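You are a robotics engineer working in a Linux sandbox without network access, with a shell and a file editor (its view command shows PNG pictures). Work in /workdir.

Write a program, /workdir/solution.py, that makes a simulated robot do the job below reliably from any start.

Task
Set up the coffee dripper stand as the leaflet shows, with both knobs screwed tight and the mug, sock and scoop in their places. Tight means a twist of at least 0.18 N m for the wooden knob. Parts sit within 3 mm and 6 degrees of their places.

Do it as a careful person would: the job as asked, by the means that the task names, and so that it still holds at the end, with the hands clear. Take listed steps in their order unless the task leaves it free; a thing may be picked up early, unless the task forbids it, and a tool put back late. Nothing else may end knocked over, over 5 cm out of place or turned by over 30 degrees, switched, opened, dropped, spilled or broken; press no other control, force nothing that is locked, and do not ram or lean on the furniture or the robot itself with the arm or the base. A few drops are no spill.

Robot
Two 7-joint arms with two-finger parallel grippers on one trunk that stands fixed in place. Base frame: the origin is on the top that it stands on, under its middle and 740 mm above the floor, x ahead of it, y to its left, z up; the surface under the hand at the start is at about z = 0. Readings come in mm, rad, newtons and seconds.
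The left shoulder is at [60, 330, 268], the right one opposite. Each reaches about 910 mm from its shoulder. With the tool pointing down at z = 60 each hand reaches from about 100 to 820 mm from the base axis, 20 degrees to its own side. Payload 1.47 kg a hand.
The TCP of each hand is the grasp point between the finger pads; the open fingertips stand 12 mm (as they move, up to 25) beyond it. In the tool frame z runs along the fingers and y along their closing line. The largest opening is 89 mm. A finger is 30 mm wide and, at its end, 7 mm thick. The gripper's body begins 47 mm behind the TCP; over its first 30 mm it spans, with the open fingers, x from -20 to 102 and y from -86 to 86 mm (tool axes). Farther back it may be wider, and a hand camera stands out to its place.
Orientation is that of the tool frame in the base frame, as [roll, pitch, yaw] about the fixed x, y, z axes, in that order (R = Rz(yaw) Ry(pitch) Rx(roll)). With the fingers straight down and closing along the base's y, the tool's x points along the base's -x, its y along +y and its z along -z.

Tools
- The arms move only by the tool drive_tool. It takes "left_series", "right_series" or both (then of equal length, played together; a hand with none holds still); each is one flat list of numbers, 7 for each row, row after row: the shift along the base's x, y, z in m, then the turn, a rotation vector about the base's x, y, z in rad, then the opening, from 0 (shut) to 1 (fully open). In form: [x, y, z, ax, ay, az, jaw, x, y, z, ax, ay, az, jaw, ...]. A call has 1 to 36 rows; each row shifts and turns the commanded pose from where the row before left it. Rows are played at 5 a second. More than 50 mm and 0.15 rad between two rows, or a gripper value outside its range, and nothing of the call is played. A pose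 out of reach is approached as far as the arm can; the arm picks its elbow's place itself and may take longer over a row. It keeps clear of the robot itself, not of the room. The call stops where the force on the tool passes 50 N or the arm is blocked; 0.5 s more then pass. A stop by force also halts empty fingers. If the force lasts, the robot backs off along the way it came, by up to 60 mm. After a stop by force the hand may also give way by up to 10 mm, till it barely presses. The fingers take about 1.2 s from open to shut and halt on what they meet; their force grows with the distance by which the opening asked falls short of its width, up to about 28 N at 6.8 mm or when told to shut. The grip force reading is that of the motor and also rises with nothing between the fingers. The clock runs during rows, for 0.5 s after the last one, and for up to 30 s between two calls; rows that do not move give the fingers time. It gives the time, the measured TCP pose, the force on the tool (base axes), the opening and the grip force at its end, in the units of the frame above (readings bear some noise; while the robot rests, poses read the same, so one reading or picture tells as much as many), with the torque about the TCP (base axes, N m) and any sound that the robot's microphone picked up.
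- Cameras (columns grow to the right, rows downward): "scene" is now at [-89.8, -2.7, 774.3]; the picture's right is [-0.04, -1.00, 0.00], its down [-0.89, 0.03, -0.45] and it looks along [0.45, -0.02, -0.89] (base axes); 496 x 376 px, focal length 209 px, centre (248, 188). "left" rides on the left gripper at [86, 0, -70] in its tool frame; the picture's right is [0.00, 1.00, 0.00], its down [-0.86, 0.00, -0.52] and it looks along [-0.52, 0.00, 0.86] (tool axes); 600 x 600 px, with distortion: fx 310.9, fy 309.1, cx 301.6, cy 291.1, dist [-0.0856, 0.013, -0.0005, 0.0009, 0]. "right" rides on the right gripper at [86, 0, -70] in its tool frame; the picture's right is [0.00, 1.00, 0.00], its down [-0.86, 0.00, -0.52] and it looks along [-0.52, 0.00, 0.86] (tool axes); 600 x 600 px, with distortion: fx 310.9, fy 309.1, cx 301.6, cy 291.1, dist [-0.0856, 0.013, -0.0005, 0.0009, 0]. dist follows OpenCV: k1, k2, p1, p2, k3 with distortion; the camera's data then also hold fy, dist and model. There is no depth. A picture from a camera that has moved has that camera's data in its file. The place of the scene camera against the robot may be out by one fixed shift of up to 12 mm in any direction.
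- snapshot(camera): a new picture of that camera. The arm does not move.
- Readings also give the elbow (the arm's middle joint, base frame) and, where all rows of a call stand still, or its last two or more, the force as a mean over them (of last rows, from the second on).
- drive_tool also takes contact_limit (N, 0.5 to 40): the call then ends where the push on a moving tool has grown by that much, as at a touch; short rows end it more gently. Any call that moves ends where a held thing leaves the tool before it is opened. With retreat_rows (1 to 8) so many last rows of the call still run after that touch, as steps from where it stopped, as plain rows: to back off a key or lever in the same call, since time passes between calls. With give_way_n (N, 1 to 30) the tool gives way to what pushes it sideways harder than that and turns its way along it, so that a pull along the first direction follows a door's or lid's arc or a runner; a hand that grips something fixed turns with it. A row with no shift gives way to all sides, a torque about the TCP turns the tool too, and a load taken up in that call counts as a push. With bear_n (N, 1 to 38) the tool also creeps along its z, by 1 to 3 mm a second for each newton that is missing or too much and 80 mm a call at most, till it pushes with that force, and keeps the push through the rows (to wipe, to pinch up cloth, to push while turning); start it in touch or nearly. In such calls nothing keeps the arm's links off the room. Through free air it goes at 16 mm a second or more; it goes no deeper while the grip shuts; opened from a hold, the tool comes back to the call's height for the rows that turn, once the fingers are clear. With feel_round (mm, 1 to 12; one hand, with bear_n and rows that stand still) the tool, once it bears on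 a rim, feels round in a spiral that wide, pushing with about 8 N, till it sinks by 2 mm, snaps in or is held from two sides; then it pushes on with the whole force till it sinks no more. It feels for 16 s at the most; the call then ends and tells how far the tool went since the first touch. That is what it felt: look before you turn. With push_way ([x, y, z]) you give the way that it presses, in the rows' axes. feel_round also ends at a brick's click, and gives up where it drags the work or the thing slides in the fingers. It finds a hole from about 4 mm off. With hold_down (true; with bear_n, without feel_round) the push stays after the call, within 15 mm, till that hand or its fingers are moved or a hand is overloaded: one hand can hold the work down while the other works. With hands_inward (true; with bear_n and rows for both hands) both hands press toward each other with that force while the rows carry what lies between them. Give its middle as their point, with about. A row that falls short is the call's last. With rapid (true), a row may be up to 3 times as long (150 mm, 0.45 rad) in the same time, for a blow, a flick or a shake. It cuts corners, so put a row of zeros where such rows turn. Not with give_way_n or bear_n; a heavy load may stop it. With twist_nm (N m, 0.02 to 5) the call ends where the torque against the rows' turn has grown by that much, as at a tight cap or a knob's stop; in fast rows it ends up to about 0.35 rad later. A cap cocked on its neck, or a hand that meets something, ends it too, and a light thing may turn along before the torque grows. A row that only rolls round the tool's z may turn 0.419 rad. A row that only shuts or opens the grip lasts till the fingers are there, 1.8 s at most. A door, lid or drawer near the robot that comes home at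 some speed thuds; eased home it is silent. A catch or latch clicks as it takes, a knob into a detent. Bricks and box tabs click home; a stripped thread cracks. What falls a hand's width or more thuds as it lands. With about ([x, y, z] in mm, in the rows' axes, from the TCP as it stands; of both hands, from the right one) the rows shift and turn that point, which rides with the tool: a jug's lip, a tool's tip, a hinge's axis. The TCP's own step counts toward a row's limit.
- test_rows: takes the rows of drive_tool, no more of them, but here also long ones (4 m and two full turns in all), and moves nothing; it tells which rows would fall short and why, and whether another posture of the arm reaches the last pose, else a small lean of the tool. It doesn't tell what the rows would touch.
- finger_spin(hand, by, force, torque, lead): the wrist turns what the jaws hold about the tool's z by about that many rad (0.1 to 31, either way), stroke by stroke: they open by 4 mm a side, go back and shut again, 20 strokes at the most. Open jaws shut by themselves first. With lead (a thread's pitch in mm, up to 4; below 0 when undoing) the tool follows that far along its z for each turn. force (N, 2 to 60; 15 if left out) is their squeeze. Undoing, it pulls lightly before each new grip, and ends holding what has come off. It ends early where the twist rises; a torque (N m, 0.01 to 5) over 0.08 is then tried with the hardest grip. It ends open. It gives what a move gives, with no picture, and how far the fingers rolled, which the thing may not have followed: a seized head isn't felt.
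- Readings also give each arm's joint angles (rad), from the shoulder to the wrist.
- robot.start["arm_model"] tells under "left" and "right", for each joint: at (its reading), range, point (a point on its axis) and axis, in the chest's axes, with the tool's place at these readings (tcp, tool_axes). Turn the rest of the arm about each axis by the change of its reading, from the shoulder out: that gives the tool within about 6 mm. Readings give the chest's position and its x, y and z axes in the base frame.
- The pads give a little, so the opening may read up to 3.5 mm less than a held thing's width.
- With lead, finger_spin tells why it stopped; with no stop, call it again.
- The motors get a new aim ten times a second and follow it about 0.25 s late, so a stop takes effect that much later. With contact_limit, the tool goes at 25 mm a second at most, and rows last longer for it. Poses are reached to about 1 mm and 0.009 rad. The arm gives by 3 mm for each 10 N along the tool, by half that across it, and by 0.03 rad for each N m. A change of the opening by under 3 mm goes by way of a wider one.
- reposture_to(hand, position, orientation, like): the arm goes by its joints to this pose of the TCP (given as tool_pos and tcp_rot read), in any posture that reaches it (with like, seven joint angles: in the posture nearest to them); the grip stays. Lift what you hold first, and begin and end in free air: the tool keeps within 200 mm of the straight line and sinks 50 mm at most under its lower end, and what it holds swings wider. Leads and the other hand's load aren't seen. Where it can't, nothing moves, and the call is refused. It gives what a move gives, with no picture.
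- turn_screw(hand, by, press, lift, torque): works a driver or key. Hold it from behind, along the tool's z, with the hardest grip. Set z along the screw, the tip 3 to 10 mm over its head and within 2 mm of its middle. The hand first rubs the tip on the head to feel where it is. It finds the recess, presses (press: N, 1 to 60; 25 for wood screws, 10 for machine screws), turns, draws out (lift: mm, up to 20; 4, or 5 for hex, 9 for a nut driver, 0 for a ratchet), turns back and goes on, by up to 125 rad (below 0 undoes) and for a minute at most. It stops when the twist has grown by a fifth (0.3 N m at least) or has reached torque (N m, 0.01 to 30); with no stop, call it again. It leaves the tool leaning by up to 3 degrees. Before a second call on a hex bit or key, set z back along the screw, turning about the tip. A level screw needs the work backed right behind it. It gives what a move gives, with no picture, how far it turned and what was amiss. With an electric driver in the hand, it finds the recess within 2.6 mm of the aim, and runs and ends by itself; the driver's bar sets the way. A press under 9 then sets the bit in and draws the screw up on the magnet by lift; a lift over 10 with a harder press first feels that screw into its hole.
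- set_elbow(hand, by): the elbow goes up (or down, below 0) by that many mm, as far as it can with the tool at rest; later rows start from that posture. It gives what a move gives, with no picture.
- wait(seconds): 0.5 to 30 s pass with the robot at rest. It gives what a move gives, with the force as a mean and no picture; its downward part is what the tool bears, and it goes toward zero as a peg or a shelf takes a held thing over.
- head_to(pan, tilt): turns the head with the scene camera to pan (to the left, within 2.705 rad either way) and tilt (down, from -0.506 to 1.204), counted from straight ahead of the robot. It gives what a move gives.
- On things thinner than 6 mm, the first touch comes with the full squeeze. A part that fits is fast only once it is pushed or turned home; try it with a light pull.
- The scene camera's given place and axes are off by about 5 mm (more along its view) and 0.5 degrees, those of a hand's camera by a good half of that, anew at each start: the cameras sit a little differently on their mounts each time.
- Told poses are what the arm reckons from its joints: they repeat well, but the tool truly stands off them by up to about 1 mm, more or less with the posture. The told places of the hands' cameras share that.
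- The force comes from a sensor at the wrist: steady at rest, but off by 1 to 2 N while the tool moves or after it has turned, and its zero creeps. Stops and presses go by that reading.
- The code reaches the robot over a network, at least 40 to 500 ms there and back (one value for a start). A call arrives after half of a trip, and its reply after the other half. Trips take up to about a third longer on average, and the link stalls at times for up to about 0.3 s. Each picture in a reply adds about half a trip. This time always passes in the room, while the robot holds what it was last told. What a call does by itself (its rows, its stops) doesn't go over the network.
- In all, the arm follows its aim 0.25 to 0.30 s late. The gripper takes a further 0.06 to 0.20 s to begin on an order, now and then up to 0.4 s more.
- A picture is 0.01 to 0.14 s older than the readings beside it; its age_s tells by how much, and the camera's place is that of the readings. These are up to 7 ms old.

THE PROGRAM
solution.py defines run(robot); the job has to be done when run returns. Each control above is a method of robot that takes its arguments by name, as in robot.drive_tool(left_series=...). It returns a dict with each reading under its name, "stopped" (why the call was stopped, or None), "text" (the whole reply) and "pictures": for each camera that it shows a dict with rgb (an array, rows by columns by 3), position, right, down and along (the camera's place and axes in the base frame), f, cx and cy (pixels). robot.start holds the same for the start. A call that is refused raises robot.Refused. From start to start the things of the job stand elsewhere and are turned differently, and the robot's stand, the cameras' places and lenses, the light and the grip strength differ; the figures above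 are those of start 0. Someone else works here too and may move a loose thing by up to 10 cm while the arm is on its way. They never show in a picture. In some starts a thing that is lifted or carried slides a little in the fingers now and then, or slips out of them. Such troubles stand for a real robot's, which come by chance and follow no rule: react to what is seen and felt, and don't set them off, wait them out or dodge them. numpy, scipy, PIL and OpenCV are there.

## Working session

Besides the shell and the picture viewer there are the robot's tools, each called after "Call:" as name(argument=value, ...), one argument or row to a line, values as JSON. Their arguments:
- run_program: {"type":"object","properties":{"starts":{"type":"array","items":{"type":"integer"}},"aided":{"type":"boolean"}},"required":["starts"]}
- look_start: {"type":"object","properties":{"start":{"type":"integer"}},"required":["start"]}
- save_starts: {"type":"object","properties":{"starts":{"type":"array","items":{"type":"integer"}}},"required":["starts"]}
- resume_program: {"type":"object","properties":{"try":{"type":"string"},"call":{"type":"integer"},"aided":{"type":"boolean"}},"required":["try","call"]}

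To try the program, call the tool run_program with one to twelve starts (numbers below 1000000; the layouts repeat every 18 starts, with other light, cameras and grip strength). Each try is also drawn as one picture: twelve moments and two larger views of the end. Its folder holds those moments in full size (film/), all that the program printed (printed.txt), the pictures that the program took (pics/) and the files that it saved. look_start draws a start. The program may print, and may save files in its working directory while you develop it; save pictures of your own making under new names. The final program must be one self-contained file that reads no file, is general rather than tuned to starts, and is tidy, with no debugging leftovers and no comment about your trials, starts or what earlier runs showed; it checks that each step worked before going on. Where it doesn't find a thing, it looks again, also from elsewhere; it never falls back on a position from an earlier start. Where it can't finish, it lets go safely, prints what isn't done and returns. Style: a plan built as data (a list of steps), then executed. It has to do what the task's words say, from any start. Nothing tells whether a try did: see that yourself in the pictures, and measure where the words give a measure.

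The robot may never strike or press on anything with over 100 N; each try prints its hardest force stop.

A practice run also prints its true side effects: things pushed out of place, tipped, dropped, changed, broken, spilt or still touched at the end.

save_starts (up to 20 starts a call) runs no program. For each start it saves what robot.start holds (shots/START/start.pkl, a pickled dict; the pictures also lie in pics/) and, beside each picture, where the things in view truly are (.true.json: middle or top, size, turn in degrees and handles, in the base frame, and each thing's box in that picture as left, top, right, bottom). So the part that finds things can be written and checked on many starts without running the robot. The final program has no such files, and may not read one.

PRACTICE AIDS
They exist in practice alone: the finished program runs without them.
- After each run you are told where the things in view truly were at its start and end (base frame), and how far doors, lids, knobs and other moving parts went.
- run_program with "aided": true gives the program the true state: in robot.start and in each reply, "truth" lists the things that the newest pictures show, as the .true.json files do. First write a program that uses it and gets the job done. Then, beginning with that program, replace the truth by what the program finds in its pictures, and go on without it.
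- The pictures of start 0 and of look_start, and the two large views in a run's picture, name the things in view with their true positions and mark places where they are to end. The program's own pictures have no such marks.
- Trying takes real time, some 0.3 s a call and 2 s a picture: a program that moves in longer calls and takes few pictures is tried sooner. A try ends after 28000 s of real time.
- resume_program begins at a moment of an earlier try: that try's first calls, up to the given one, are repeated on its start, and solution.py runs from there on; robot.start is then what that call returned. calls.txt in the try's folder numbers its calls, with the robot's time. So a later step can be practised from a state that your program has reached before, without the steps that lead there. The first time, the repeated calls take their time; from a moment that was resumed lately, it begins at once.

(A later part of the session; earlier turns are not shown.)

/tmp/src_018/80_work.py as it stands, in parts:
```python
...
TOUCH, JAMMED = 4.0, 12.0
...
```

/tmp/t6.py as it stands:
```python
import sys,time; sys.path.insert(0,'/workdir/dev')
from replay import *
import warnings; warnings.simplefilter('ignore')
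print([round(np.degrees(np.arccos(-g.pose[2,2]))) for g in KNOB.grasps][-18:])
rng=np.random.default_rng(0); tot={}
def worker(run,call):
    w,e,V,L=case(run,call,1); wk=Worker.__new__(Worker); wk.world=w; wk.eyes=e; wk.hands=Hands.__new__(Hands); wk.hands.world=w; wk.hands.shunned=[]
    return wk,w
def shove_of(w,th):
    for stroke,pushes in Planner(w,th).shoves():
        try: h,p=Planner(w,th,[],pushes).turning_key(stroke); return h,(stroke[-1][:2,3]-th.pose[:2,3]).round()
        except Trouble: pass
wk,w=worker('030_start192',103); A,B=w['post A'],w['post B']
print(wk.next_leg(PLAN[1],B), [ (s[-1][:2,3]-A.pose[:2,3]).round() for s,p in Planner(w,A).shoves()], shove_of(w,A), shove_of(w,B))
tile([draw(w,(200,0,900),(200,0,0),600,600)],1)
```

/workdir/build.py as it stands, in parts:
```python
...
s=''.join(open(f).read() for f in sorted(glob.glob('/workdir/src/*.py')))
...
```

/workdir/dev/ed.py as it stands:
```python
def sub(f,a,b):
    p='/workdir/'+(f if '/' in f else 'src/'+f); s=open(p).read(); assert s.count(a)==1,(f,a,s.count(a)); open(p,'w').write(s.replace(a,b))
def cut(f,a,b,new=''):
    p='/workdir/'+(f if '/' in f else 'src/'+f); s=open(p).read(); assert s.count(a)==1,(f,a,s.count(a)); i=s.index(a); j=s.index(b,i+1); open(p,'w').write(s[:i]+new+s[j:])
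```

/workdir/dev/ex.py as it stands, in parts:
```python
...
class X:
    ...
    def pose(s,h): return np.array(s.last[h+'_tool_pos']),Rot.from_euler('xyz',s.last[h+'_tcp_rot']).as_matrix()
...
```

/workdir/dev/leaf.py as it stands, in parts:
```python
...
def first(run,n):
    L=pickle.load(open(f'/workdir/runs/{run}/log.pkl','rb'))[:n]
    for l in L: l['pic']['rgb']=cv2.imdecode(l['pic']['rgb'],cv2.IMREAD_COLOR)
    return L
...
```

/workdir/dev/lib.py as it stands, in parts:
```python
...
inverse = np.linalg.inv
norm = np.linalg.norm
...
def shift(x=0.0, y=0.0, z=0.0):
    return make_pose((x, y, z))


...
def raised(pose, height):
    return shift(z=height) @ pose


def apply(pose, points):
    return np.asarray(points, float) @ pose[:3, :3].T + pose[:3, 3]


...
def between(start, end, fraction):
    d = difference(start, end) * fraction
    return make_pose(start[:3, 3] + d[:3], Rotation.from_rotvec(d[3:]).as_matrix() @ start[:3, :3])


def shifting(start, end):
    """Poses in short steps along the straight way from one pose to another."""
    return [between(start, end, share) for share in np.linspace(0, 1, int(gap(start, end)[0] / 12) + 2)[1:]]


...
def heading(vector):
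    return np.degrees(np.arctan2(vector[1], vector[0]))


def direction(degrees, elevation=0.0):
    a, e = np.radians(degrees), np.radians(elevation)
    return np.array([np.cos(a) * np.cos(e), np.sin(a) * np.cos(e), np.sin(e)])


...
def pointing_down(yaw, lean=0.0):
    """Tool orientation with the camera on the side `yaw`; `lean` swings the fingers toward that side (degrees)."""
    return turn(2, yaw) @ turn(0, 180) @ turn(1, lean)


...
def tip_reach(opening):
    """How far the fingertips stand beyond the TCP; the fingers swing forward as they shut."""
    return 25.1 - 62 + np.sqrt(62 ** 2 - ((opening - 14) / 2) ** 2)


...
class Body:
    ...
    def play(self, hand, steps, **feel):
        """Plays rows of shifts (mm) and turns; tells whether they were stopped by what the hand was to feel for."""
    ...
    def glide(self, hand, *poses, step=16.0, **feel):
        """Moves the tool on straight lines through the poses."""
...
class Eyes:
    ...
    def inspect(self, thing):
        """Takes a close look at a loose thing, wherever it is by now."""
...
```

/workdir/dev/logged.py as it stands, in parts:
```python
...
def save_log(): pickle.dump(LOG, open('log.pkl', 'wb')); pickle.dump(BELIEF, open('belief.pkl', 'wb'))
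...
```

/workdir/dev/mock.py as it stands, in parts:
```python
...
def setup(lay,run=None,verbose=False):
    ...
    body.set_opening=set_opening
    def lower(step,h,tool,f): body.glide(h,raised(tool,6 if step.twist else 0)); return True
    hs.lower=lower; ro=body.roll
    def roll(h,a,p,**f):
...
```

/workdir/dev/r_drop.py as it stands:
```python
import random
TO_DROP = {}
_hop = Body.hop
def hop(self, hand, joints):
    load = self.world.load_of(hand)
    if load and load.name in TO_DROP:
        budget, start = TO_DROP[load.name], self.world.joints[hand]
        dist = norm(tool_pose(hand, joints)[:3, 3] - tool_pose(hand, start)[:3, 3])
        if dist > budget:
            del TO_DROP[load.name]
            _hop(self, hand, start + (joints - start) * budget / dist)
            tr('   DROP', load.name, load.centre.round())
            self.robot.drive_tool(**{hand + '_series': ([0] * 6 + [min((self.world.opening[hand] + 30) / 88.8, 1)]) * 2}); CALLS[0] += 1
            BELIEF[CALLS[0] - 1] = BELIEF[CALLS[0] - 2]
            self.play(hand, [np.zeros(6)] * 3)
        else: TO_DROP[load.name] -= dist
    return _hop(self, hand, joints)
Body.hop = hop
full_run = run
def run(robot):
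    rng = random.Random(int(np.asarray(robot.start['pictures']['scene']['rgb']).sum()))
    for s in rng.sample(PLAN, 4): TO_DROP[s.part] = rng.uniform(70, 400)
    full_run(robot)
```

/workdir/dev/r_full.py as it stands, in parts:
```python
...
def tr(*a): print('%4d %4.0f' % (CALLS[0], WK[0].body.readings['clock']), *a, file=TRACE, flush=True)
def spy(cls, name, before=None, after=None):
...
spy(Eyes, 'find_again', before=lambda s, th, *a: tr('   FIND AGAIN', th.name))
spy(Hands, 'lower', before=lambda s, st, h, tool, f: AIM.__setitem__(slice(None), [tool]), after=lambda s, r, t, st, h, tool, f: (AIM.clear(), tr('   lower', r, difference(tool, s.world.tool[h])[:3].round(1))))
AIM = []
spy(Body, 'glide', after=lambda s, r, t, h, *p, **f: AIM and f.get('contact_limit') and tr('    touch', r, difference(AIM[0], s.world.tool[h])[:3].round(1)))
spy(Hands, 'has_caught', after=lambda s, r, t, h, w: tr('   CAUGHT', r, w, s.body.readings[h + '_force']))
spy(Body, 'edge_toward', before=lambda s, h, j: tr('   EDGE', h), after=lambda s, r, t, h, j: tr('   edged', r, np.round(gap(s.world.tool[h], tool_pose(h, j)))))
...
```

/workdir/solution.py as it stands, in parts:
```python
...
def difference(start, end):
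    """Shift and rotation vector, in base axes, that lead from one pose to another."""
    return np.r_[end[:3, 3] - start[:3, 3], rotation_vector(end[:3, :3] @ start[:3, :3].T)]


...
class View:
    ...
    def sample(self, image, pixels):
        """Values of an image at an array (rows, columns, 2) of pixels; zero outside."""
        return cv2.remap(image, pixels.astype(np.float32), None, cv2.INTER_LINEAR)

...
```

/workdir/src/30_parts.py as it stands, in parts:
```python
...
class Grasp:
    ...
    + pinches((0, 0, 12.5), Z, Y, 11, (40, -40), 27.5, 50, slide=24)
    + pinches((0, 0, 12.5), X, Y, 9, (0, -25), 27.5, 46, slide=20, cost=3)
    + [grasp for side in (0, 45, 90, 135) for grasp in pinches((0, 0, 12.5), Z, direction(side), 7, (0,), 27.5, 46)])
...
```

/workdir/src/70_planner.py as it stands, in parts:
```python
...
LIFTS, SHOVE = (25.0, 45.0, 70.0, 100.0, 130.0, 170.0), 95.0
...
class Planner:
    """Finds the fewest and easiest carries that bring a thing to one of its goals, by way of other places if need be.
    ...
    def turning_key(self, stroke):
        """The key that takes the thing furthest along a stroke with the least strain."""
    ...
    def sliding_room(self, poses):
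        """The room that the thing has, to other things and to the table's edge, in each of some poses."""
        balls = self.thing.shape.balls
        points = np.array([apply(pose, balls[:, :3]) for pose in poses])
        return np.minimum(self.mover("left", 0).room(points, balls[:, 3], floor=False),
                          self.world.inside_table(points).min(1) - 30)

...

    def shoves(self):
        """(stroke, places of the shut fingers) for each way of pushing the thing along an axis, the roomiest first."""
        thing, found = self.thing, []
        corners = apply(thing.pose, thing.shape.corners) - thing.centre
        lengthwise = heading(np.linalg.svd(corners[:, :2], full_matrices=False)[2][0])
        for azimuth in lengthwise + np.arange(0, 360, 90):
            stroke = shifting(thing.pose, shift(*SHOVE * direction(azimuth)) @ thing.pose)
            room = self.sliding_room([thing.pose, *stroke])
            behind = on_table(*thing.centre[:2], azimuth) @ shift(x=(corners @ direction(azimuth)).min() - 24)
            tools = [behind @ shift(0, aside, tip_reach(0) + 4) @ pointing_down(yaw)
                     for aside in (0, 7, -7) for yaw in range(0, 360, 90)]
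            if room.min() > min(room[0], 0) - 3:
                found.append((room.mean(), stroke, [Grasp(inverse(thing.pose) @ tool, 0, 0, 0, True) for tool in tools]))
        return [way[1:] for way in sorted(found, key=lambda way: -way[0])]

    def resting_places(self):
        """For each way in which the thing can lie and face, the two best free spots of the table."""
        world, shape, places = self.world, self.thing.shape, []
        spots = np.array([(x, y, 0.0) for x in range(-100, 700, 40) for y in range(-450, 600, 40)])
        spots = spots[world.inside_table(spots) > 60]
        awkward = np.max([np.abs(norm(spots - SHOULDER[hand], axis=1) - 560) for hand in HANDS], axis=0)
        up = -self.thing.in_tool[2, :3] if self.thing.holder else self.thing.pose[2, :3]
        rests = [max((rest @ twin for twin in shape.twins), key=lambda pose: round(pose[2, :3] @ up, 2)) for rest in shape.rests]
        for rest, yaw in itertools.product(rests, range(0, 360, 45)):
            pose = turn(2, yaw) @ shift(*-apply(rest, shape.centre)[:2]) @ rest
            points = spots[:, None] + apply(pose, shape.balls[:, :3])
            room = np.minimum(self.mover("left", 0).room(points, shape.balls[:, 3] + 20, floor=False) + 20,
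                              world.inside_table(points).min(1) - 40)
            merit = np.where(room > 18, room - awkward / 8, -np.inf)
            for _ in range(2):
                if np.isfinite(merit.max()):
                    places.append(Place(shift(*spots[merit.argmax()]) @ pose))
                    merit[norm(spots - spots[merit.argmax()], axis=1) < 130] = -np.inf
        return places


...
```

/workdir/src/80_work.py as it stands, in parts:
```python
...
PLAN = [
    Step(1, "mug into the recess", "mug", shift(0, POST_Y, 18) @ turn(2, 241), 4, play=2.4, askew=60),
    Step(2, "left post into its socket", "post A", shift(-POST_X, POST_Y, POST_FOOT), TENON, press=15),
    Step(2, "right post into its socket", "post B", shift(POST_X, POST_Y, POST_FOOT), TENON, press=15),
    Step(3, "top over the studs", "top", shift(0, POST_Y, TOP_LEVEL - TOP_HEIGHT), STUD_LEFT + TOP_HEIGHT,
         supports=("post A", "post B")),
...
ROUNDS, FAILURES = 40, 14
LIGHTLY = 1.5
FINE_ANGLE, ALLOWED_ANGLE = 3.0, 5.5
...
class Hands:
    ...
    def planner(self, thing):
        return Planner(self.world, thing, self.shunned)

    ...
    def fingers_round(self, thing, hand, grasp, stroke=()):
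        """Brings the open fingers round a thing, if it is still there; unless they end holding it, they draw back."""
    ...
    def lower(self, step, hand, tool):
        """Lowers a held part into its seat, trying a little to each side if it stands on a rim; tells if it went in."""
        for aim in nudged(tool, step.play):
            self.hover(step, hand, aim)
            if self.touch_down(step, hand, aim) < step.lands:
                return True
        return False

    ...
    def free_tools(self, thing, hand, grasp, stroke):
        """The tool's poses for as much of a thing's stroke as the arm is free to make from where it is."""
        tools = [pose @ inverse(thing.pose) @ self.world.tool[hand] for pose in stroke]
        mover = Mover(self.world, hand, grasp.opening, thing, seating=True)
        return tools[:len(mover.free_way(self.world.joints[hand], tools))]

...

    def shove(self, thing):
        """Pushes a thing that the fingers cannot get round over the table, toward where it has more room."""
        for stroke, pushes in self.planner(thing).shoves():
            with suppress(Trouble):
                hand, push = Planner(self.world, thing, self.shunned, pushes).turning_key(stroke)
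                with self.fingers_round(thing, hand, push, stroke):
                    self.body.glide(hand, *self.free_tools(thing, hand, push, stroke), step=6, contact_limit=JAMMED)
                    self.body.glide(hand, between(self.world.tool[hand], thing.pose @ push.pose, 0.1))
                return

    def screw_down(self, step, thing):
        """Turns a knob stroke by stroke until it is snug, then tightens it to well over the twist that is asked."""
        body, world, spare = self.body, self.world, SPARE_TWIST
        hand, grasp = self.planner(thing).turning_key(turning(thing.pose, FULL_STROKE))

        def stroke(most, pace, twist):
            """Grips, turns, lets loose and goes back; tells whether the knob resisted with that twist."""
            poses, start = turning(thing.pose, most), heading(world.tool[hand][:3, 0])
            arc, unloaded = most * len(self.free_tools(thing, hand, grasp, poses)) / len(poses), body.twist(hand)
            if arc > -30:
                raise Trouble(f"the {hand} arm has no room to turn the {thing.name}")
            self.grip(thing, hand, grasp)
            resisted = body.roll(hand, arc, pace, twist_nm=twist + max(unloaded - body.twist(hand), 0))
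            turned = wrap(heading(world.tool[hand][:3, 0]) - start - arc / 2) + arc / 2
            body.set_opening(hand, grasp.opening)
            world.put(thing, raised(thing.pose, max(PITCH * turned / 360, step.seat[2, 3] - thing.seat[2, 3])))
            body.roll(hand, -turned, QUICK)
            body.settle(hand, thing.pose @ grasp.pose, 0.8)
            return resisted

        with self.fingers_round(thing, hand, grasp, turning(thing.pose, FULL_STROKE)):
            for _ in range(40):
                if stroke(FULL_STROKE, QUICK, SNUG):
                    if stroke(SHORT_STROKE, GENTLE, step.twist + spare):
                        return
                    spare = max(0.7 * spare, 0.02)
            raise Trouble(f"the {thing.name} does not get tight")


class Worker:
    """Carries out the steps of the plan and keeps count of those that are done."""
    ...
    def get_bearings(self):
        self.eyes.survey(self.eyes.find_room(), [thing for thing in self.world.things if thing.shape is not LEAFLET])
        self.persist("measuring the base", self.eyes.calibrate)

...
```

View /workdir/pics/m.png

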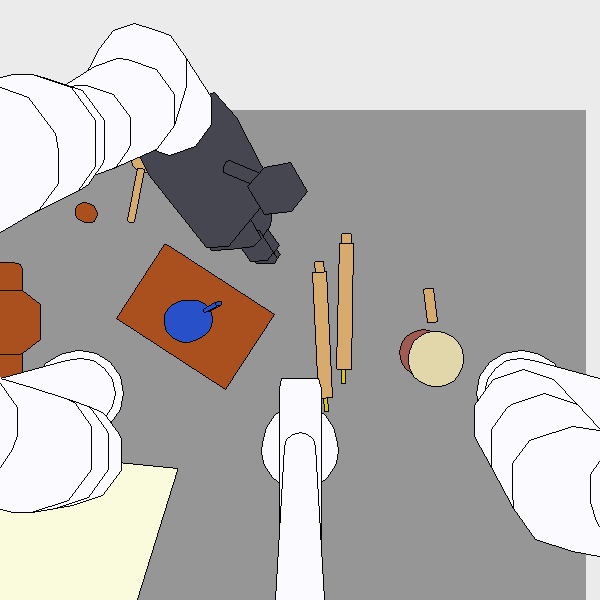

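```bash
cd /workdir; cat > /tmp/e6.py <<'E'
import sys; sys.path.insert(0,'/workdir/dev')
from ed import *
sub('30_parts.py','X, Y, 9, (0, -25)','X, Y, 9, (0, 25)')
cut('70_planner.py','    def shoves(self):','    def resting_places','''    def shoves(self):
        """The ways of shifting the thing along an axis with shut fingers, the roomiest first.

        Each is a stroke, the places for the fingers, and whether they drag it from above instead of pushing from behind.
        """
        thing, found = self.thing, []
        corners, dots = apply(thing.pose, thing.shape.corners), apply(thing.pose, thing.shape.dots)
        lengthwise = heading(np.linalg.svd((corners - thing.centre)[:, :2], full_matrices=False)[2][0])
        height = corners[:, 2].max()
        upper = dots[dots[:, 2] > height - 2]
        for azimuth in lengthwise + np.arange(0, 360, 90):
            ahead, stroke = direction(azimuth), shifting(thing.pose, shift(*SHOVE * direction(azimuth)) @ thing.pose)
            room = self.sliding_room([thing.pose, *stroke])
            behind = thing.centre * (1, 1, 0) + ahead * (((corners - thing.centre) @ ahead).min() - 24) + 4 * Z
            spots = {False: [behind + aside * direction(azimuth + 90) for aside in (0, 7, -7)]}
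            if height < 30 and len(upper):
                spots[True] = [upper[norm(upper - thing.centre - lead * ahead, axis=1).argmin()] + 4 * Z for lead in (0, 60)]
            for drags, points in spots.items() if room.min() > min(room[0], 0) - 3 else ():
                tools = [shift(*point + tip_reach(0) * Z) @ pointing_down(azimuth + yaw)
                         for point in points for yaw in range(0, 360, 90)]
                found.append((room.mean() - 5 * drags, stroke,
                              [Grasp(inverse(thing.pose) @ tool, 0, 0, 0, True) for tool in tools], drags))
        return [way[1:] for way in sorted(found, key=lambda way: -way[0])]

''')
cut('80_work.py','    def shove(self, thing):','    def screw_down','''    def shove(self, thing):
        """Shifts a thing that the fingers cannot get round over the table, toward where it has more room."""
        body = self.body
        for stroke, pushes, drags in self.planner(thing).shoves():
            with suppress(Trouble):
                hand, push = Planner(self.world, thing, self.shunned, pushes).turning_key(stroke)
                with self.fingers_round(thing, hand, push, stroke):
                    tools = self.free_tools(thing, hand, push, stroke)
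                    if drags:
                        body.play(hand, [np.zeros(6)] * 6, bear_n=DRAG)
                        body.glide(hand, *[raised(tool, -4) for tool in tools], step=6, bear_n=DRAG)
                    else:
                        body.glide(hand, *tools, step=6, contact_limit=JAMMED)
                        body.glide(hand, between(self.world.tool[hand], thing.pose @ push.pose, 0.1))
                return

''')
sub('80_work.py','LIGHTLY = 1.5','LIGHTLY, DRAG = 1.5, 5.0')
E
python3 /tmp/e6.py; python3 build.py lib; grep -n "def pointing_down" -A4 src/*.py; sed -i 's/for stroke,pushes in Planner/for stroke,pushes,d in Planner/; s/for s,p in Planner/for s,p,d in Planner/; s/return h,(stroke/return d,h,(stroke/' /tmp/t6.py; cd dev;  export OMP_NUM_THREADS=1 OPENBLAS_NUM_THREADS=1; python3 /tmp/t6.py | cut -c1-300
cat > r_drag.py <<'E'
def run(robot):
    wk = Worker(robot); w = wk.world
    try:
        wk.get_bearings()
        old = Planner.shoves
        for name, k in (("post A", 0), ("post B", 1), ("top", 0)):
            th = w[name]; wk.eyes.inspect(th); c = th.centre
            Planner.shoves = lambda s: [x for x in old(s) if x[2]][k:]
            print(name, 'plan', [(s[-1][:2, 3] - th.pose[:2, 3]).round() for s, p, d in Planner(w, th).shoves()], 'axis', heading(th.pose[:3, 2]))
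            wk.hands.shove(th); wk.eyes.inspect(th); print('  moved', (th.centre - c).round())
    except Exception: traceback.print_exc()
    save_log()
E
cd ..; python3 build.py logged r_full r_drag
```

```text
src/10_geometry.py:146:def pointing_down(yaw, lean=0.0):
src/10_geometry.py-147-    """Tool orientation with the camera on the side `yaw`; `lean` swings the fingers toward that side (degrees)."""
src/10_geometry.py-148-    return turn(2, yaw) @ turn(0, 180) @ turn(1, lean)
src/10_geometry.py-149-
src/10_geometry.py-150-
[40, 40, 140, 140, 140, 140, 90, 90, 65, 65, 180, 180, 180, 180, 180, 180, 180, 180]
None [array([95.,  4.]), array([95.,  4.])] (True, 'left', array([95.,  4.])) (True, 'left', array([95., -2.]))
```

Call:
run_program(
  starts=[200],
  aided=true,
)

```text
start 200: the program ran to its end; ended at 213 s after 85 calls; force stops 0; side effects: none; picture: runs/032_start200/film.png
truly, at the start (base frame, mm): dripper base middle [260.0, 119.0, 11.0], turned -124.0 degrees; dripper post middle [223.0, -49.0, 10.0], turned 47.0 degrees; dripper post middle [201.0, -102.0, 10.0], turned 42.0 degrees; dripper top middle [522.0, 300.0, 7.0], turned 49.0 degrees; enamel mug middle [183.0, -286.0, 33.0], turned 125.0 degrees; cotton coffee sock middle [106.0, -116.0, 60.0], turned 44.0 degrees; coffee scoop middle [545.0, 7.0, 9.0], turned -126.0 degrees; wooden knob middle [435.0, -6.0, 13.0], turned -106.0 degrees; wooden knob middle [299.0, -55.0, 13.0], turned 36.0 degrees; scoop block middle [679.0, 283.0, 13.0], turned 45.0 degrees; leaflet middle [321.0, 494.0, 133.0], turned 39.0 degrees; clay beaker middle [85.0, -95.0, 46.0], turned 52.0 degrees
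truly, at the end (base frame, mm): dripper base middle [260.0, 119.0, 11.0], turned -124.0 degrees; dripper post middle [156.0, 12.0, 10.0], turned 46.0 degrees; dripper post middle [201.0, -102.0, 10.0], turned 42.0 degrees; dripper top middle [581.0, 369.0, 7.0], turned 49.0 degrees; enamel mug middle [183.0, -286.0, 33.0], turned 125.0 degrees; cotton coffee sock middle [106.0, -116.0, 60.0], turned 44.0 degrees; coffee scoop middle [545.0, 7.0, 9.0], turned -126.0 degrees; wooden knob middle [435.0, -6.0, 13.0], turned -106.0 degrees; wooden knob middle [299.0, -55.0, 13.0], turned 36.0 degrees; leaflet middle [321.0, 494.0, 133.0], turned 39.0 degrees; scoop block middle [679.0, 283.0, 13.0], turned 45.0 degrees
post A plan [array([-69.,  65.]), array([ 69., -65.])] axis 136.613146892641
  moved [-66.  61.   0.]
post B plan [] axis 132.02799578084506
  moved [-0.  0.  0.]
top plan [array([62., 72.]), array([-72.,  62.]), array([-62., -72.])] axis -52.43685305146163
  moved [60. 69.  0.]
```

```bash
cd /workdir; python3 - <<'E'
import sys; sys.path.insert(0,'/workdir/dev')
from ed import *
cut('dev/r_full.py',"spy(Hands, 'lower'","spy(Hands, 'has_caught'","""spy(Hands, 'touch_down', after=lambda s, r, t, st, h, tool: tr('    touch', st.part, round(r, 1), difference(tool, s.world.tool[h])[:2].round(1)))
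""")
sub('dev/r_drop.py',"for s in rng.sample(PLAN, 4): TO_DROP[s.part] = rng.uniform(70, 400)","for s in [rng.choice(PLAN[4:6])] + rng.sample(PLAN[:4] + PLAN[6:], 1): TO_DROP[s.part] = rng.uniform(60, 300)")
sub('dev/mock.py',"""    def lower(step,h,tool,f): body.glide(h,raised(tool,6 if step.twist else 0)); return True
    hs.lower=lower;""","""    def lower(step,h,tool): body.glide(h,raised(tool,6 if step.twist else 0)); return True
    hs.lower=hs.find_thread=lower;""")
E
python3 build.py logged r_full r_drop; python3 -m pyflakes solution.py 2>/dev/null | head; sed -n '/def fit_in/,/def measure_seated/p' src/80_work.py
```

```text
    def fit_in(self, step, thing, leg):
        """Measures a held part over its seat and puts it in; it is let go only once it is felt and seen to sit."""
        world, body, eyes, hands, hand = self.world, self.body, self.eyes, self.hands, leg.hand
        twin = inverse(self.goal(step)) @ leg.end.pose
        with hands.trying(hand, leg.end.pose @ inverse(thing.in_tool)):
            hands.bring_over(thing, leg, turning(leg.end.pose, SHORT_STROKE) if step.twist else ())
            if not eyes.measure_load(thing, apply(self.goal(step), (0, 0, step.depth * (thing.shape is not SOCK)))):
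                thing.width = None
                raise Trouble(f"the {thing.name} cannot be made out in the hand")
        tool = self.goal(step) @ twin @ inverse(thing.in_tool)
        distance, angle = gap(world.tool[hand], raised(tool, leg.end.lift))
        if distance > 8 or angle > 6:
            raise Trouble(f"the {thing.name} has shifted in the fingers")
        body.glide(hand, raised(tool, leg.end.lift))
        try:
            with hands.trying(hand, tool):
                if not (hands.find_thread(step, hand, tool) if step.twist else
                        hands.lower(step, hand, tool) and eyes.sees_load(thing) and self.sits(step)):
                    raise Trouble(f"the {thing.name} did not go in")
        except Trouble:
            self.misses += 1
            body.glide(hand, raised(world.tool[hand], tool[2, 3] + leg.end.lift - world.tool[hand][2, 3]), step=8)
            raise
        if step.twist:
            tools = hands.free_tools(thing, hand, leg.grasp, turning(thing.pose, SHORT_STROKE))
            body.glide(hand, *[raised(pose, -0.07 * count) for count, pose in enumerate(tools)], twist_nm=SNUG)
        thing.seat = inverse(world["base"].pose) @ thing.pose
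        hands.let_go(hand, leg.grasp)

    def measure_seated(self, step, views):
```

Call:
run_program(
  starts=[209,203,205,206,212,199,210,214],
  aided=true,
)

```text
start 209: the program ran to its end; ended at 1542 s after 806 calls; force stops 0; side effects: none; picture: runs/033_start209/film.png
truly, at the start (base frame, mm): dripper base middle [462.0, 27.0, 11.0], turned 56.0 degrees; dripper post middle [336.0, -92.0, 10.0], turned 46.0 degrees; dripper post middle [252.0, -141.0, 10.0], turned 45.0 degrees; dripper top middle [477.0, 299.0, 7.0], turned 37.0 degrees; enamel mug middle [208.0, -233.0, 33.0], turned 10.0 degrees; cotton coffee sock middle [266.0, 125.0, 15.0], turned -138.0 degrees; coffee scoop middle [568.0, 213.0, 9.0], turned 106.0 degrees; wooden knob middle [709.0, 144.0, 13.0], turned 50.0 degrees; wooden knob middle [634.0, 123.0, 13.0], turned -21.0 degrees; scoop block middle [679.0, 283.0, 13.0], turned 45.0 degrees; leaflet middle [366.0, 549.0, 133.0], turned 56.0 degrees; clay beaker middle [64.0, -106.0, 46.0], turned 45.0 degrees
truly, at the end (base frame, mm): dripper base middle [461.0, 28.0, 11.0], turned 56.0 degrees; dripper post middle [494.0, 86.0, 118.0], turned -37.0 degrees; dripper post middle [419.0, -25.0, 118.0], turned -35.0 degrees; dripper top middle [456.0, 31.0, 214.0], turned -124.0 degrees; enamel mug middle [461.0, 21.0, 51.0], turned -62.0 degrees; cotton coffee sock middle [479.0, 15.0, 189.0], turned 56.0 degrees; coffee scoop middle [535.0, 60.0, 62.0], turned 56.0 degrees; wooden knob middle [494.0, 86.0, 234.0], turned 130.0 degrees; wooden knob middle [419.0, -25.0, 233.0], turned 21.0 degrees; leaflet middle [366.0, 549.0, 133.0], turned 56.0 degrees
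right post into its socket: the post B slipped out of the fingers
top over the studs: the top slipped out of the fingers
   !! 212 reposture_to stopped (left hand): the held thing left the tool; the commanded pose is now the measured one
top over the studs: the top slipped out of the fingers
   !! 233 reposture_to stopped (left hand): the held thing left the tool; the commanded pose is now the measured one
right knob screwed tight: the knob B slipped out of the fingers
The dripper stand is set up.
cpu 340 pics 155
VERDICT mug [-1  0  0] t0 y1; post A [0 1 0] t0; post B [-1 -1  0] t0; top [-1  0  0] t0; knob A [0 1 0] t0; knob B [-1 -1  0] t0; sock [-2  0  0] t0 y0; scoop [-1  0  0] t0 y0

start 203: the program ran to its end; ended at 1419 s after 624 calls; force stops 0; side effects: none; picture: runs/033_start203/film.png
truly, at the start (base frame, mm): dripper base middle [189.0, 184.0, 11.0], turned 144.0 degrees; dripper post middle [161.0, -39.0, 10.0], turned 57.0 degrees; dripper post middle [140.0, -119.0, 10.0], turned 45.0 degrees; dripper top middle [464.0, 101.0, 7.0], turned 57.0 degrees; enamel mug middle [267.0, 8.0, 33.0], turned -65.0 degrees; cotton coffee sock middle [-13.0, -171.0, 60.0], turned -2.0 degrees; coffee scoop middle [725.0, 314.0, 9.0], turned -7.0 degrees; wooden knob middle [546.0, 345.0, 13.0], turned 98.0 degrees; wooden knob middle [604.0, 180.0, 13.0], turned 81.0 degrees; leaflet middle [373.0, 477.0, 133.0], turned 27.0 degrees; scoop block middle [608.0, 283.0, 13.0], turned 45.0 degrees
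truly, at the end (base frame, mm): dripper base middle [176.0, 156.0, 11.0], turned 68.0 degrees; dripper post middle [196.0, 221.0, 118.0], turned 66.0 degrees; dripper post middle [146.0, 95.0, 118.0], turned 66.0 degrees; dripper top middle [171.0, 158.0, 214.0], turned -111.0 degrees; enamel mug middle [178.0, 149.0, 51.0], turned -50.0 degrees; cotton coffee sock middle [198.0, 147.0, 189.0], turned 68.0 degrees; coffee scoop middle [241.0, 203.0, 62.0], turned 68.0 degrees; wooden knob middle [146.0, 95.0, 233.0], turned 150.0 degrees; wooden knob middle [196.0, 220.0, 234.0], turned 105.0 degrees; leaflet middle [373.0, 477.0, 133.0], turned 27.0 degrees; scoop block middle [608.0, 283.0, 13.0], turned 45.0 degrees
truly, parts that move: inner terrace door slides from 0 (shut) to 2200 (open) mm: 1150 at the start, 1150 to 1150 on the way, 1150 at the end; middle terrace door slides from 0 (shut) to 1120 (open) mm: 0 at the start, 0 to 0 on the way, 0 at the end
left post into its socket: the post A slipped out of the fingers
   !! 153 reposture_to stopped (left hand): the held thing left the tool; the commanded pose is now the measured one
right knob screwed tight: the knob B slipped out of the fingers
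The dripper stand is set up.
cpu 332 pics 138
VERDICT mug [0 0 0] t0 y1; post A [0 0 0] t0; post B [-1  0  0] t0; top [0 0 0] t0; knob A [0 0 0] t0; knob B [-1 -1  0] t0; sock [0 0 0] t0 y0; scoop [-1  0  0] t0 y0

start 205: the program ran to its end; ended at 1530 s after 667 calls; force stops 0; side effects: none; picture: runs/033_start205/film.png
truly, at the start (base frame, mm): dripper base middle [216.0, 179.0, 11.0], turned 150.0 degrees; dripper post middle [225.0, -48.0, 10.0], turned 47.0 degrees; dripper post middle [189.0, -91.0, 10.0], turned 48.0 degrees; dripper top middle [473.0, 236.0, 7.0], turned -46.0 degrees; enamel mug middle [418.0, 26.0, 33.0], turned -89.0 degrees; cotton coffee sock middle [122.0, -154.0, 60.0], turned 41.0 degrees; coffee scoop middle [576.0, 296.0, 9.0], turned 65.0 degrees; wooden knob middle [406.0, 163.0, 13.0], turned -165.0 degrees; wooden knob middle [622.0, 198.0, 13.0], turned -31.0 degrees; leaflet middle [391.0, 498.0, 133.0], turned 56.0 degrees; scoop block middle [679.0, 283.0, 13.0], turned 45.0 degrees; clay beaker middle [102.0, -132.0, 46.0], turned 49.0 degrees
truly, at the end (base frame, mm): dripper base middle [217.0, 180.0, 11.0], turned 28.0 degrees; dripper post middle [275.0, 217.0, 118.0], turned 25.0 degrees; dripper post middle [155.0, 152.0, 118.0], turned 116.0 degrees; dripper top middle [215.0, 186.0, 214.0], turned -151.0 degrees; enamel mug middle [216.0, 173.0, 51.0], turned -90.0 degrees; cotton coffee sock middle [229.0, 160.0, 189.0], turned 28.0 degrees; coffee scoop middle [297.0, 174.0, 62.0], turned 28.0 degrees; wooden knob middle [155.0, 152.0, 233.0], turned -151.0 degrees; wooden knob middle [275.0, 217.0, 233.0], turned 29.0 degrees; leaflet middle [391.0, 498.0, 133.0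], turned 56.0 degrees
truly, parts that move: inner terrace door slides from 0 (shut) to 2200 (open) mm: 1150 at the start, 1150 to 1150 on the way, 1150 at the end; middle terrace door slides from 0 (shut) to 1120 (open) mm: 0 at the start, 0 to 0 on the way, 0 at the end
left post into its socket: the post A slipped out of the fingers
left post into its socket: the post A is not where it was
   !! 281 reposture_to stopped (right hand): the held thing left the tool; the commanded pose is now the measured one
right knob screwed tight: the knob B slipped out of the fingers
The dripper stand is set up.
cpu 424 pics 148
VERDICT mug [ 2 -1  0] t0 y1; post A [ 0 -1  0] t0; post B [0 0 0] t0; top [0 1 0] t0; knob A [ 0 -1  0] t0; knob B [0 0 0] t0; sock [1 0 0] t0 y0; scoop [-1  0  0] t0 y0

start 206: the program ran to its end; ended at 1535 s after 663 calls; force stops 0; side effects: none; picture: runs/033_start206/film.png
truly, at the start (base frame, mm): dripper base middle [268.0, 51.0, 11.0], turned 117.0 degrees; dripper post middle [205.0, -87.0, 10.0], turned 54.0 degrees; dripper post middle [139.0, -118.0, 10.0], turned 49.0 degrees; dripper top middle [410.0, 343.0, 7.0], turned 137.0 degrees; enamel mug middle [108.0, -205.0, 33.0], turned 159.0 degrees; cotton coffee sock middle [-37.0, -139.0, 60.0], turned 73.0 degrees; coffee scoop middle [520.0, 403.0, 9.0], turned 13.0 degrees; wooden knob middle [502.0, 195.0, 13.0], turned 53.0 degrees; wooden knob middle [440.0, 167.0, 13.0], turned -81.0 degrees; scoop block middle [608.0, 283.0, 13.0], turned 45.0 degrees; leaflet middle [292.0, 571.0, 133.0], turned 43.0 degrees
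truly, at the end (base frame, mm): dripper base middle [267.0, 56.0, 11.0], turned 118.0 degrees; dripper post middle [295.0, -6.0, 118.0], turned 116.0 degrees; dripper post middle [230.0, 113.0, 118.0], turned 116.0 degrees; dripper top middle [261.0, 54.0, 214.0], turned 118.0 degrees; enamel mug middle [272.0, 53.0, 51.0], turned 0.0 degrees; cotton coffee sock middle [288.0, 67.0, 189.0], turned 119.0 degrees; coffee scoop middle [272.0, 137.0, 62.0], turned 118.0 degrees; wooden knob middle [230.0, 113.0, 233.0], turned 128.0 degrees; wooden knob middle [294.0, -6.0, 233.0], turned 27.0 degrees; leaflet middle [292.0, 571.0, 133.0], turned 43.0 degrees
mug into the recess: the mug slipped out of the fingers
mug into the recess: the mug slipped out of the fingers
top over the studs: the top has shifted in the fingers
right knob screwed tight: the knob B slipped out of the fingers
sock into the top: the sock has shifted in the fingers
The dripper stand is set up.
cpu 419 pics 158
VERDICT mug [-2  0  0] t0 y1; post A [0 0 0] t0; post B [-1 -1  0] t0; top [-2  0  0] t0; knob A [-1  0  0] t0; knob B [-1 -1  0] t0; sock [0 0 0] t0 y1; scoop [-2  0  0] t0 y0

start 212: the program ran to its end; ended at 1056 s after 459 calls; force stops 0; side effects: none; picture: runs/033_start212/film.png
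truly, at the start (base frame, mm): dripper base middle [186.0, 206.0, 11.0], turned 119.0 degrees; dripper post middle [292.0, 62.0, 10.0], turned 132.0 degrees; dripper post middle [287.0, -32.0, 10.0], turned 140.0 degrees; dripper top middle [-112.0, 349.0, 7.0], turned -32.0 degrees; enamel mug middle [527.0, -57.0, 33.0], turned 155.0 degrees; cotton coffee sock middle [246.0, -205.0, 60.0], turned 124.0 degrees; coffee scoop middle [3.0, 526.0, 9.0], turned -100.0 degrees; wooden knob middle [-74.0, 208.0, 13.0], turned -40.0 degrees; wooden knob middle [-5.0, 209.0, 13.0], turned 52.0 degrees; clay beaker middle [222.0, -221.0, 46.0], turned 132.0 degrees
truly, at the end (base frame, mm): dripper base middle [222.0, 205.0, 11.0], turned 93.0 degrees; dripper post middle [214.0, 272.0, 118.0], turned 93.0 degrees; dripper post middle [221.0, 136.0, 118.0], turned 90.0 degrees; dripper top middle [217.0, 205.0, 214.0], turned 94.0 degrees; enamel mug middle [227.0, 199.0, 51.0], turned -26.0 degrees; cotton coffee sock middle [246.0, -205.0, 60.0], turned 124.0 degrees; coffee scoop middle [3.0, 526.0, 9.0], turned -100.0 degrees; wooden knob middle [-127.0, 71.0, 14.0], turned 24.0 degrees; wooden knob middle [221.0, 136.0, 233.0], turned 38.0 degrees; leaflet middle [-342.0, 181.0, 133.0], turned 148.0 degrees; clay beaker middle [222.0, -221.0, 46.0], turned 132.0 degrees
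truly, parts that move: inner terrace door slides from 0 (shut) to 2200 (open) mm: 1150 at the start, 1150 to 1150 on the way, 1150 at the end; middle terrace door slides from 0 (shut) to 1120 (open) mm: 0 at the start, 0 to 0 on the way, 0 at the end
mug into the recess: the mug slipped out of the fingers
top over the studs: the top has shifted in the fingers
looking at the knob A: there is no free way for the arm
right knob screwed tight: the knob B slipped out of the fingers
right knob screwed tight: no way was found to carry the knob B
right knob screwed tight: no way was found to carry the knob B
right knob screwed tight: no way was found to carry the knob B
right knob screwed tight: no way was found to carry the knob B
right knob screwed tight: no way was found to carry the knob B
right knob screwed tight: no way was found to carry the knob B
right knob screwed tight: no way was found to carry the knob B
right knob screwed tight: no way was found to carry the knob B
right knob screwed tight: no way was found to carry the knob B
right knob screwed tight: no way was found to carry the knob B
right knob screwed tight: no way was found to carry the knob B
right knob screwed tight: no way was found to carry the knob B
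right knob screwed tight: no way was found to carry the knob B
Giving up: right knob screwed tight: out of attempts
Not done: right knob screwed tight; sock into the top; scoop into its hole
cpu 294 pics 112
VERDICT mug [ 0 -1  0] t0 y0; post A [ 0 -1  0] t0; post B [ 1 -1  0] t0; top [0 0 0] t0; knob A [ 0 -1  0] t0; knob B [   8 -137    0] t0; sock [   0 -411 -129] t0 y31; scoop [-259  251  -52] t86 y167

start 199: the program ran to its end; ended at 1382 s after 665 calls; force stops 0; side effects: none; picture: runs/033_start199/film.png
truly, at the start (base frame, mm): dripper base middle [221.0, 163.0, 11.0], turned -123.0 degrees; dripper post middle [291.0, -104.0, 10.0], turned 38.0 degrees; dripper post middle [128.0, -25.0, 10.0], turned 43.0 degrees; dripper top middle [520.0, 336.0, 7.0], turned -8.0 degrees; enamel mug middle [407.0, 27.0, 33.0], turned 112.0 degrees; cotton coffee sock middle [43.0, -150.0, 60.0], turned 64.0 degrees; coffee scoop middle [536.0, 105.0, 9.0], turned -71.0 degrees; wooden knob middle [255.0, 11.0, 13.0], turned -35.0 degrees; wooden knob middle [490.0, -5.0, 13.0], turned -128.0 degrees; leaflet middle [347.0, 572.0, 133.0], turned 40.0 degrees
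truly, at the end (base frame, mm): dripper base middle [238.0, 194.0, 11.0], turned -73.0 degrees; dripper post middle [223.0, 260.0, 118.0], turned 105.0 degrees; dripper post middle [263.0, 131.0, 118.0], turned 104.0 degrees; dripper top middle [244.0, 195.0, 214.0], turned -73.0 degrees; enamel mug middle [232.0, 197.0, 51.0], turned 170.0 degrees; cotton coffee sock middle [215.0, 186.0, 189.0], turned -72.0 degrees; coffee scoop middle [218.0, 116.0, 62.0], turned -71.0 degrees; wooden knob middle [223.0, 260.0, 233.0], turned -125.0 degrees; wooden knob middle [263.0, 131.0, 233.0], turned 137.0 degrees; leaflet middle [347.0, 572.0, 133.0], turned 40.0 degrees
truly, parts that move: inner terrace door slides from 0 (shut) to 2200 (open) mm: 1150 at the start, 1150 to 1150 on the way, 1150 at the end; middle terrace door slides from 0 (shut) to 1120 (open) mm: 0 at the start, 0 to 0 on the way, 0 at the end
left post into its socket: the post A is not where it was
right post into its socket: the post B is not where it was
right post into its socket: the post B slipped out of the fingers
right knob screwed tight: the knob B slipped out of the fingers
The dripper stand is set up.
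cpu 449 pics 150
VERDICT mug [ 0 -1  0] t0 y2; post A [0 0 0] t0; post B [0 1 0] t0; top [1 0 0] t0; knob A [0 0 0] t0; knob B [0 1 0] t0; sock [ 0 -1  0] t0 y1; scoop [2 0 0] t0 y2

start 210: the program ran to its end; ended at 778 s after 263 calls; force stops 0; side effects: ch knob1 on the floor; picture: runs/033_start210/film.png
truly, at the start (base frame, mm): dripper base middle [176.0, 154.0, 11.0], turned 57.0 degrees; dripper post middle [254.0, -18.0, 10.0], turned 94.0 degrees; dripper post middle [186.0, -66.0, 10.0], turned 89.0 degrees; dripper top middle [168.0, 434.0, 7.0], turned -180.0 degrees; enamel mug middle [390.0, -164.0, 33.0], turned 5.0 degrees; cotton coffee sock middle [152.0, -175.0, 60.0], turned 97.0 degrees; coffee scoop middle [370.0, 240.0, 9.0], turned 77.0 degrees; wooden knob middle [330.0, 316.0, 13.0], turned 10.0 degrees; wooden knob middle [406.0, 471.0, 13.0], turned -100.0 degrees; scoop block middle [330.0, 530.0, 13.0], turned 90.0 degrees
truly, at the end (base frame, mm): dripper base middle [176.0, 154.0, 11.0], turned 57.0 degrees; dripper post middle [135.0, 100.0, 118.0], turned 57.0 degrees; dripper post middle [209.0, 214.0, 118.0], turned 56.0 degrees; dripper top middle [171.0, 156.0, 214.0], turned 57.0 degrees; enamel mug middle [177.0, 148.0, 51.0], turned -61.0 degrees; cotton coffee sock middle [152.0, -175.0, 60.0], turned 97.0 degrees; coffee scoop middle [370.0, 240.0, 9.0], turned 77.0 degrees; wooden knob middle [252.0, 704.0, -726.0], turned 123.0 degrees; scoop block middle [330.0, 530.0, 13.0], turned 90.0 degrees
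left knob screwed tight: the knob A slipped out of the fingers
left knob screwed tight: the left arm cannot get there with the knob A
left knob screwed tight: there is no free way for the arm
left knob screwed tight: there is no free way for the arm
left knob screwed tight: there is no free way for the arm
left knob screwed tight: there is no free way for the arm
left knob screwed tight: there is no free way for the arm
left knob screwed tight: there is no free way for the arm
left knob screwed tight: there is no free way for the arm
left knob screwed tight: there is no free way for the arm
left knob screwed tight: there is no free way for the arm
left knob screwed tight: there is no free way for the arm
left knob screwed tight: there is no free way for the arm
left knob screwed tight: there is no free way for the arm
Giving up: left knob screwed tight: out of attempts
Not done: left knob screwed tight; right knob screwed tight; sock into the top; scoop into its hole
cpu 449 pics 73
VERDICT mug [0 1 0] t0 y1; post A [0 0 0] t0; post B [0 0 0] t0; top [-1 -1  0] t0; knob A [ 195  216 -220] t0; knob B [ 121  102 -220] t0; sock [ -44 -316 -129] t0 y40; scoop [120  53 -52] t86 y20

start 214: the program ran to its end; ended at 1179 s after 582 calls; force stops 0; side effects: none; picture: runs/033_start214/film.png
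truly, at the start (base frame, mm): dripper base middle [250.0, 139.0, 11.0], turned -11.0 degrees; dripper post middle [231.0, -47.0, 10.0], turned 41.0 degrees; dripper post middle [157.0, -64.0, 10.0], turned 49.0 degrees; dripper top middle [524.0, 274.0, 7.0], turned 131.0 degrees; enamel mug middle [197.0, -310.0, 33.0], turned 133.0 degrees; cotton coffee sock middle [130.0, -178.0, 60.0], turned 17.0 degrees; coffee scoop middle [607.0, 226.0, 9.0], turned 15.0 degrees; wooden knob middle [388.0, 22.0, 13.0], turned -7.0 degrees; wooden knob middle [613.0, 123.0, 13.0], turned 48.0 degrees; clay beaker middle [122.0, -150.0, 46.0], turned 25.0 degrees; leaflet middle [369.0, 519.0, 133.0], turned 41.0 degrees
truly, at the end (base frame, mm): dripper base middle [250.0, 139.0, 11.0], turned -11.0 degrees; dripper post middle [184.0, 156.0, 118.0], turned -13.0 degrees; dripper post middle [317.0, 131.0, 118.0], turned -11.0 degrees; dripper top middle [251.0, 144.0, 214.0], turned -10.0 degrees; enamel mug middle [244.0, 135.0, 51.0], turned -129.0 degrees; cotton coffee sock middle [128.0, -179.0, 60.0], turned 13.0 degrees; coffee scoop middle [607.0, 226.0, 9.0], turned 15.0 degrees; wooden knob middle [184.0, 156.0, 233.0], turned -35.0 degrees; wooden knob middle [491.0, 189.0, 13.0], turned -140.0 degrees; leaflet middle [369.0, 519.0, 133.0], turned 41.0 degrees
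mug into the recess: the mug is not where it was
mug into the recess: the mug has shifted in the fingers
left post into its socket: the post A slipped out of the fingers
right post into its socket: no way was found to carry the post B
right knob screwed tight: the knob B slipped out of the fingers
right knob screwed tight: no way was found to carry the knob B
right knob screwed tight: no way was found to carry the knob B
right knob screwed tight: no way was found to carry the knob B
right knob screwed tight: no way was found to carry the knob B
right knob screwed tight: no way was found to carry the knob B
right knob screwed tight: no way was found to carry the knob B
right knob screwed tight: no way was found to carry the knob B
right knob screwed tight: no way was found to carry the knob B
right knob screwed tight: no way was found to carry the knob B
right knob screwed tight: no way was found to carry the knob B
right knob screwed tight: no way was found to carry the knob B
right knob screwed tight: no way was found to carry the knob B
right knob screwed tight: no way was found to carry the knob B
Giving up: right knob screwed tight: out of attempts
Not done: right knob screwed tight; sock into the top; scoop into its hole
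cpu 282 pics 152
VERDICT mug [0 0 0] t0 y1; post A [ 0 -1  0] t0; post B [-1  0  0] t0; top [0 0 0] t0; knob A [ 0 -1  0] t0; knob B [-134   25    0] t0; sock [-117 -294 -129] t0 y24; scoop [299 143 -52] t86 y26
```

```bash
cd /workdir; for f in runs/033_start*/trace.txt; do echo $f $(grep -E "touch knob|CAUGHT" $f | awk '{printf "%s %s| ", ($3=="CAUGHT"?"C":$5), ($3=="CAUGHT"?$4:$6)}'); done; for s in 214 212; do echo "-- $s"; grep -A400 "DROP knob" runs/033_start$s/trace.txt | grep -v "==" | head -22 | cut -c1-140; done; echo -- 210;  grep -B6 -A24 "DROP knob" runs/033_start210/trace.txt | cut -c1-140
```

```text
runs/033_start199/trace.txt A 7.9| A 6.0| B 7.0| B 6.0|
runs/033_start203/trace.txt A 8.6| A 5.7| B 7.1| B 6.0|
runs/033_start205/trace.txt A 7.9| A 5.9| B 7.1| B 5.6|
runs/033_start206/trace.txt A 8.4| A 5.9| B 7.3| B 6.4|
runs/033_start209/trace.txt A 7.0| A 8.0| C False| A 7.7| C False| A 7.6| C False| A 7.9| C False| A 7.9| C False| A 7.8| C False| A 7.7| C False| A 7.7| C False| A 7.9| C False| A 7.8| C False| A 7.8| C False| A 7.8| C False| A 5.6| B 8.0| B 6.1|
runs/033_start210/trace.txt
runs/033_start212/trace.txt A 8.0| A 6.0|
runs/033_start214/trace.txt A 8.3| A 5.5|
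-- 214
 389  809    DROP knob B [531. 102. 144.]
 391  813   TROUBLE the knob B slipped out of the fingers
 393  815    loose knob B 1 0.62/72 belief [578.5  13.8  12.5] -0/0 true [578.0, 14.0, 13.0] 26/180
 396  822    loose knob B 1 0.58/81 belief [580.6  15.4  12.5] -0/0 true [578.0, 14.0, 13.0] 26/180
 401  833    FIND AGAIN knob B
 401  833    loose knob B 3 0.98/180 belief [578.8  14.8  12.5] 180/180 true [578.0, 14.0, 13.0] 26/180
 401  833   leg knob B ('left', False, np.float64(16.0)) cpu 1
 404  843    still knob B True belief [579.   14.   12.5] 180/180 true [578.0, 14.0, 13.0] 26/180
 407  846    still knob B True belief [579.1  13.4  12.5] 180/180 true [578.0, 14.0, 13.0] 26/180
 408  849    grip left 27.9 27.5
 417  865    loose knob B 1 1.00/58 belief [420.8 -10.7  12.6] 45/180 true [578.0, 14.0, 13.0] 26/180
 417  865   leg knob B None cpu 2
 417  865    SHOVE knob B
 420  872    still knob B True belief [420.8 -10.5  12.6] 45/180 true [578.0, 14.0, 13.0] 26/180
 423  875    still knob B True 
 426  883   TROUBLE no way was found to carry the knob B
 428  886    loose knob B 1 1.00/58 belief [498.3  18.1  12.6] 45/180 true [498.0, 16.0, 13.0] -80/180
 430  890    loose knob B 1 0.92/59 belief [498.3  17.3  12.6] 45/180 true [498.0, 16.0, 13.0] -80/180
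 430  890   leg knob B None cpu 2
 430  890    SHOVE knob B
 432  895    still knob B True belief [500.1  18.2  12.6] 45/180 true [498.0, 16.0, 13.0] -80/180
 435  899    still knob B True belief [499.6  18.8  12.6] 45/180 true [498.0, 16.0, 13.0] -80/180
-- 212
 420  965    DROP knob B [-57. 173. 111.]
 422  969   TROUBLE the knob B slipped out of the fingers
 424  972    loose knob B 1 0.47/83 belief [-56.4 172.9  12.5] 0/0 true [-74.0, 208.0, 13.0] -40/0
 424  972    FIND AGAIN knob B
 424  972    loose knob B 1 0.89/63 belief [-126.6   70.5   15.5] -77/91 true [-127.0, 71.0, 14.0] 24/90
 426  978    loose knob B 1 0.78/37 belief [-126.9   70.5   15.5] -77/91 true [-127.0, 71.0, 14.0] 24/90
 431  988    FIND AGAIN knob B
 431  988    loose knob B 3 0.84/167 belief [-126.7   70.8   14.6] -63/91 true [-127.0, 71.0, 14.0] 24/90
 431  988   leg knob B None cpu 2
 431  988    SHOVE knob B
 431  988   TROUBLE no way was found to carry the knob B
 433  997    loose knob B 1 0.82/68 belief [-127.8   71.1   14.6] -63/91 true [-127.0, 71.0, 14.0] 24/90
 433  997   leg knob B None cpu 1
 433  997    SHOVE knob B
 433  997   TROUBLE no way was found to carry the knob B
 436 1005    loose knob B 1 0.95/65 belief [-125.3   70.2   14.6] -63/91 true [-127.0, 71.0, 14.0] 24/90
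 436 1005   leg knob B None cpu 1
 436 1005    SHOVE knob B
 436 1005   TROUBLE no way was found to carry the knob B
 438 1009    loose knob B 1 0.98/64 belief [-125.7   70.3   14.6] -63/91 true [-127.0, 71.0, 14.0] 24/90
 438 1009   leg knob B None cpu 1
 438 1009    SHOVE knob B
-- 210
 195  383 == left knob screwed tight
 197  389    loose knob A 1 0.74/84 belief [407.3 469.8  12.5] -0/0 true [406.0, 471.0, 13.0] -100/0
 197  389   leg knob A ('left', True, np.float64(4.5)) cpu 0
 203  400    still knob A True belief [406.6 471.2  12.5] -0/0 true [406.0, 471.0, 13.0] -100/0
 206  405    still knob A True belief [406.5 472.1  12.5] -0/0 true [406.0, 471.0, 13.0] -100/0
 207  407    grip left 27.7 27.5
 210  412    DROP knob A [383. 329. 112.]
 212  415   TROUBLE the knob A slipped out of the fingers
 212  415 == left knob screwed tight
 214  418    loose knob A 1 0.68/47 belief [408.5 233.7  12.5] 0/0 true [330.0, 316.0, 13.0] 10/0
 216  423    loose knob A 1 0.52/54 belief [408.8 229.8  12.5] -0/0 true [330.0, 316.0, 13.0] 10/0
 220  431    FIND AGAIN knob A
 220  431    loose knob A 3 0.65/17 belief [ -7.3 784.3  12.5] 0/0 true [330.0, 316.0, 13.0] 10/0
 220  431   leg knob A ('left', True, np.float64(4.3)) cpu 1
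 220  431   TROUBLE the left arm cannot get there with the knob A
 221  455    slow travel left cpu 7
 224  465 == left knob screwed tight
 227  470    loose knob A 1 0.31/78 belief [ -7.3 784.3  12.5] 0/0 true [330.0, 316.0, 13.0] 10/0
 227  470    FIND AGAIN knob A
 227  470    loose knob A 1 0.80/25 belief [-261.6  791.2   13.7] 132/90 true [330.0, 316.0, 13.0] 10/0
 227  470   TROUBLE there is no free way for the arm
 229  495    slow travel left cpu 6
 231  504    slow travel left cpu 7
 231  504 == left knob screwed tight
 231  504   TROUBLE there is no free way for the arm
 234  527 == left knob screwed tight
 234  527   TROUBLE there is no free way for the arm
 237  551    slow travel left cpu 7
 237  551 == left knob screwed tight
 237  551   TROUBLE there is no free way for the arm
 240  578    slow travel left cpu 6
```

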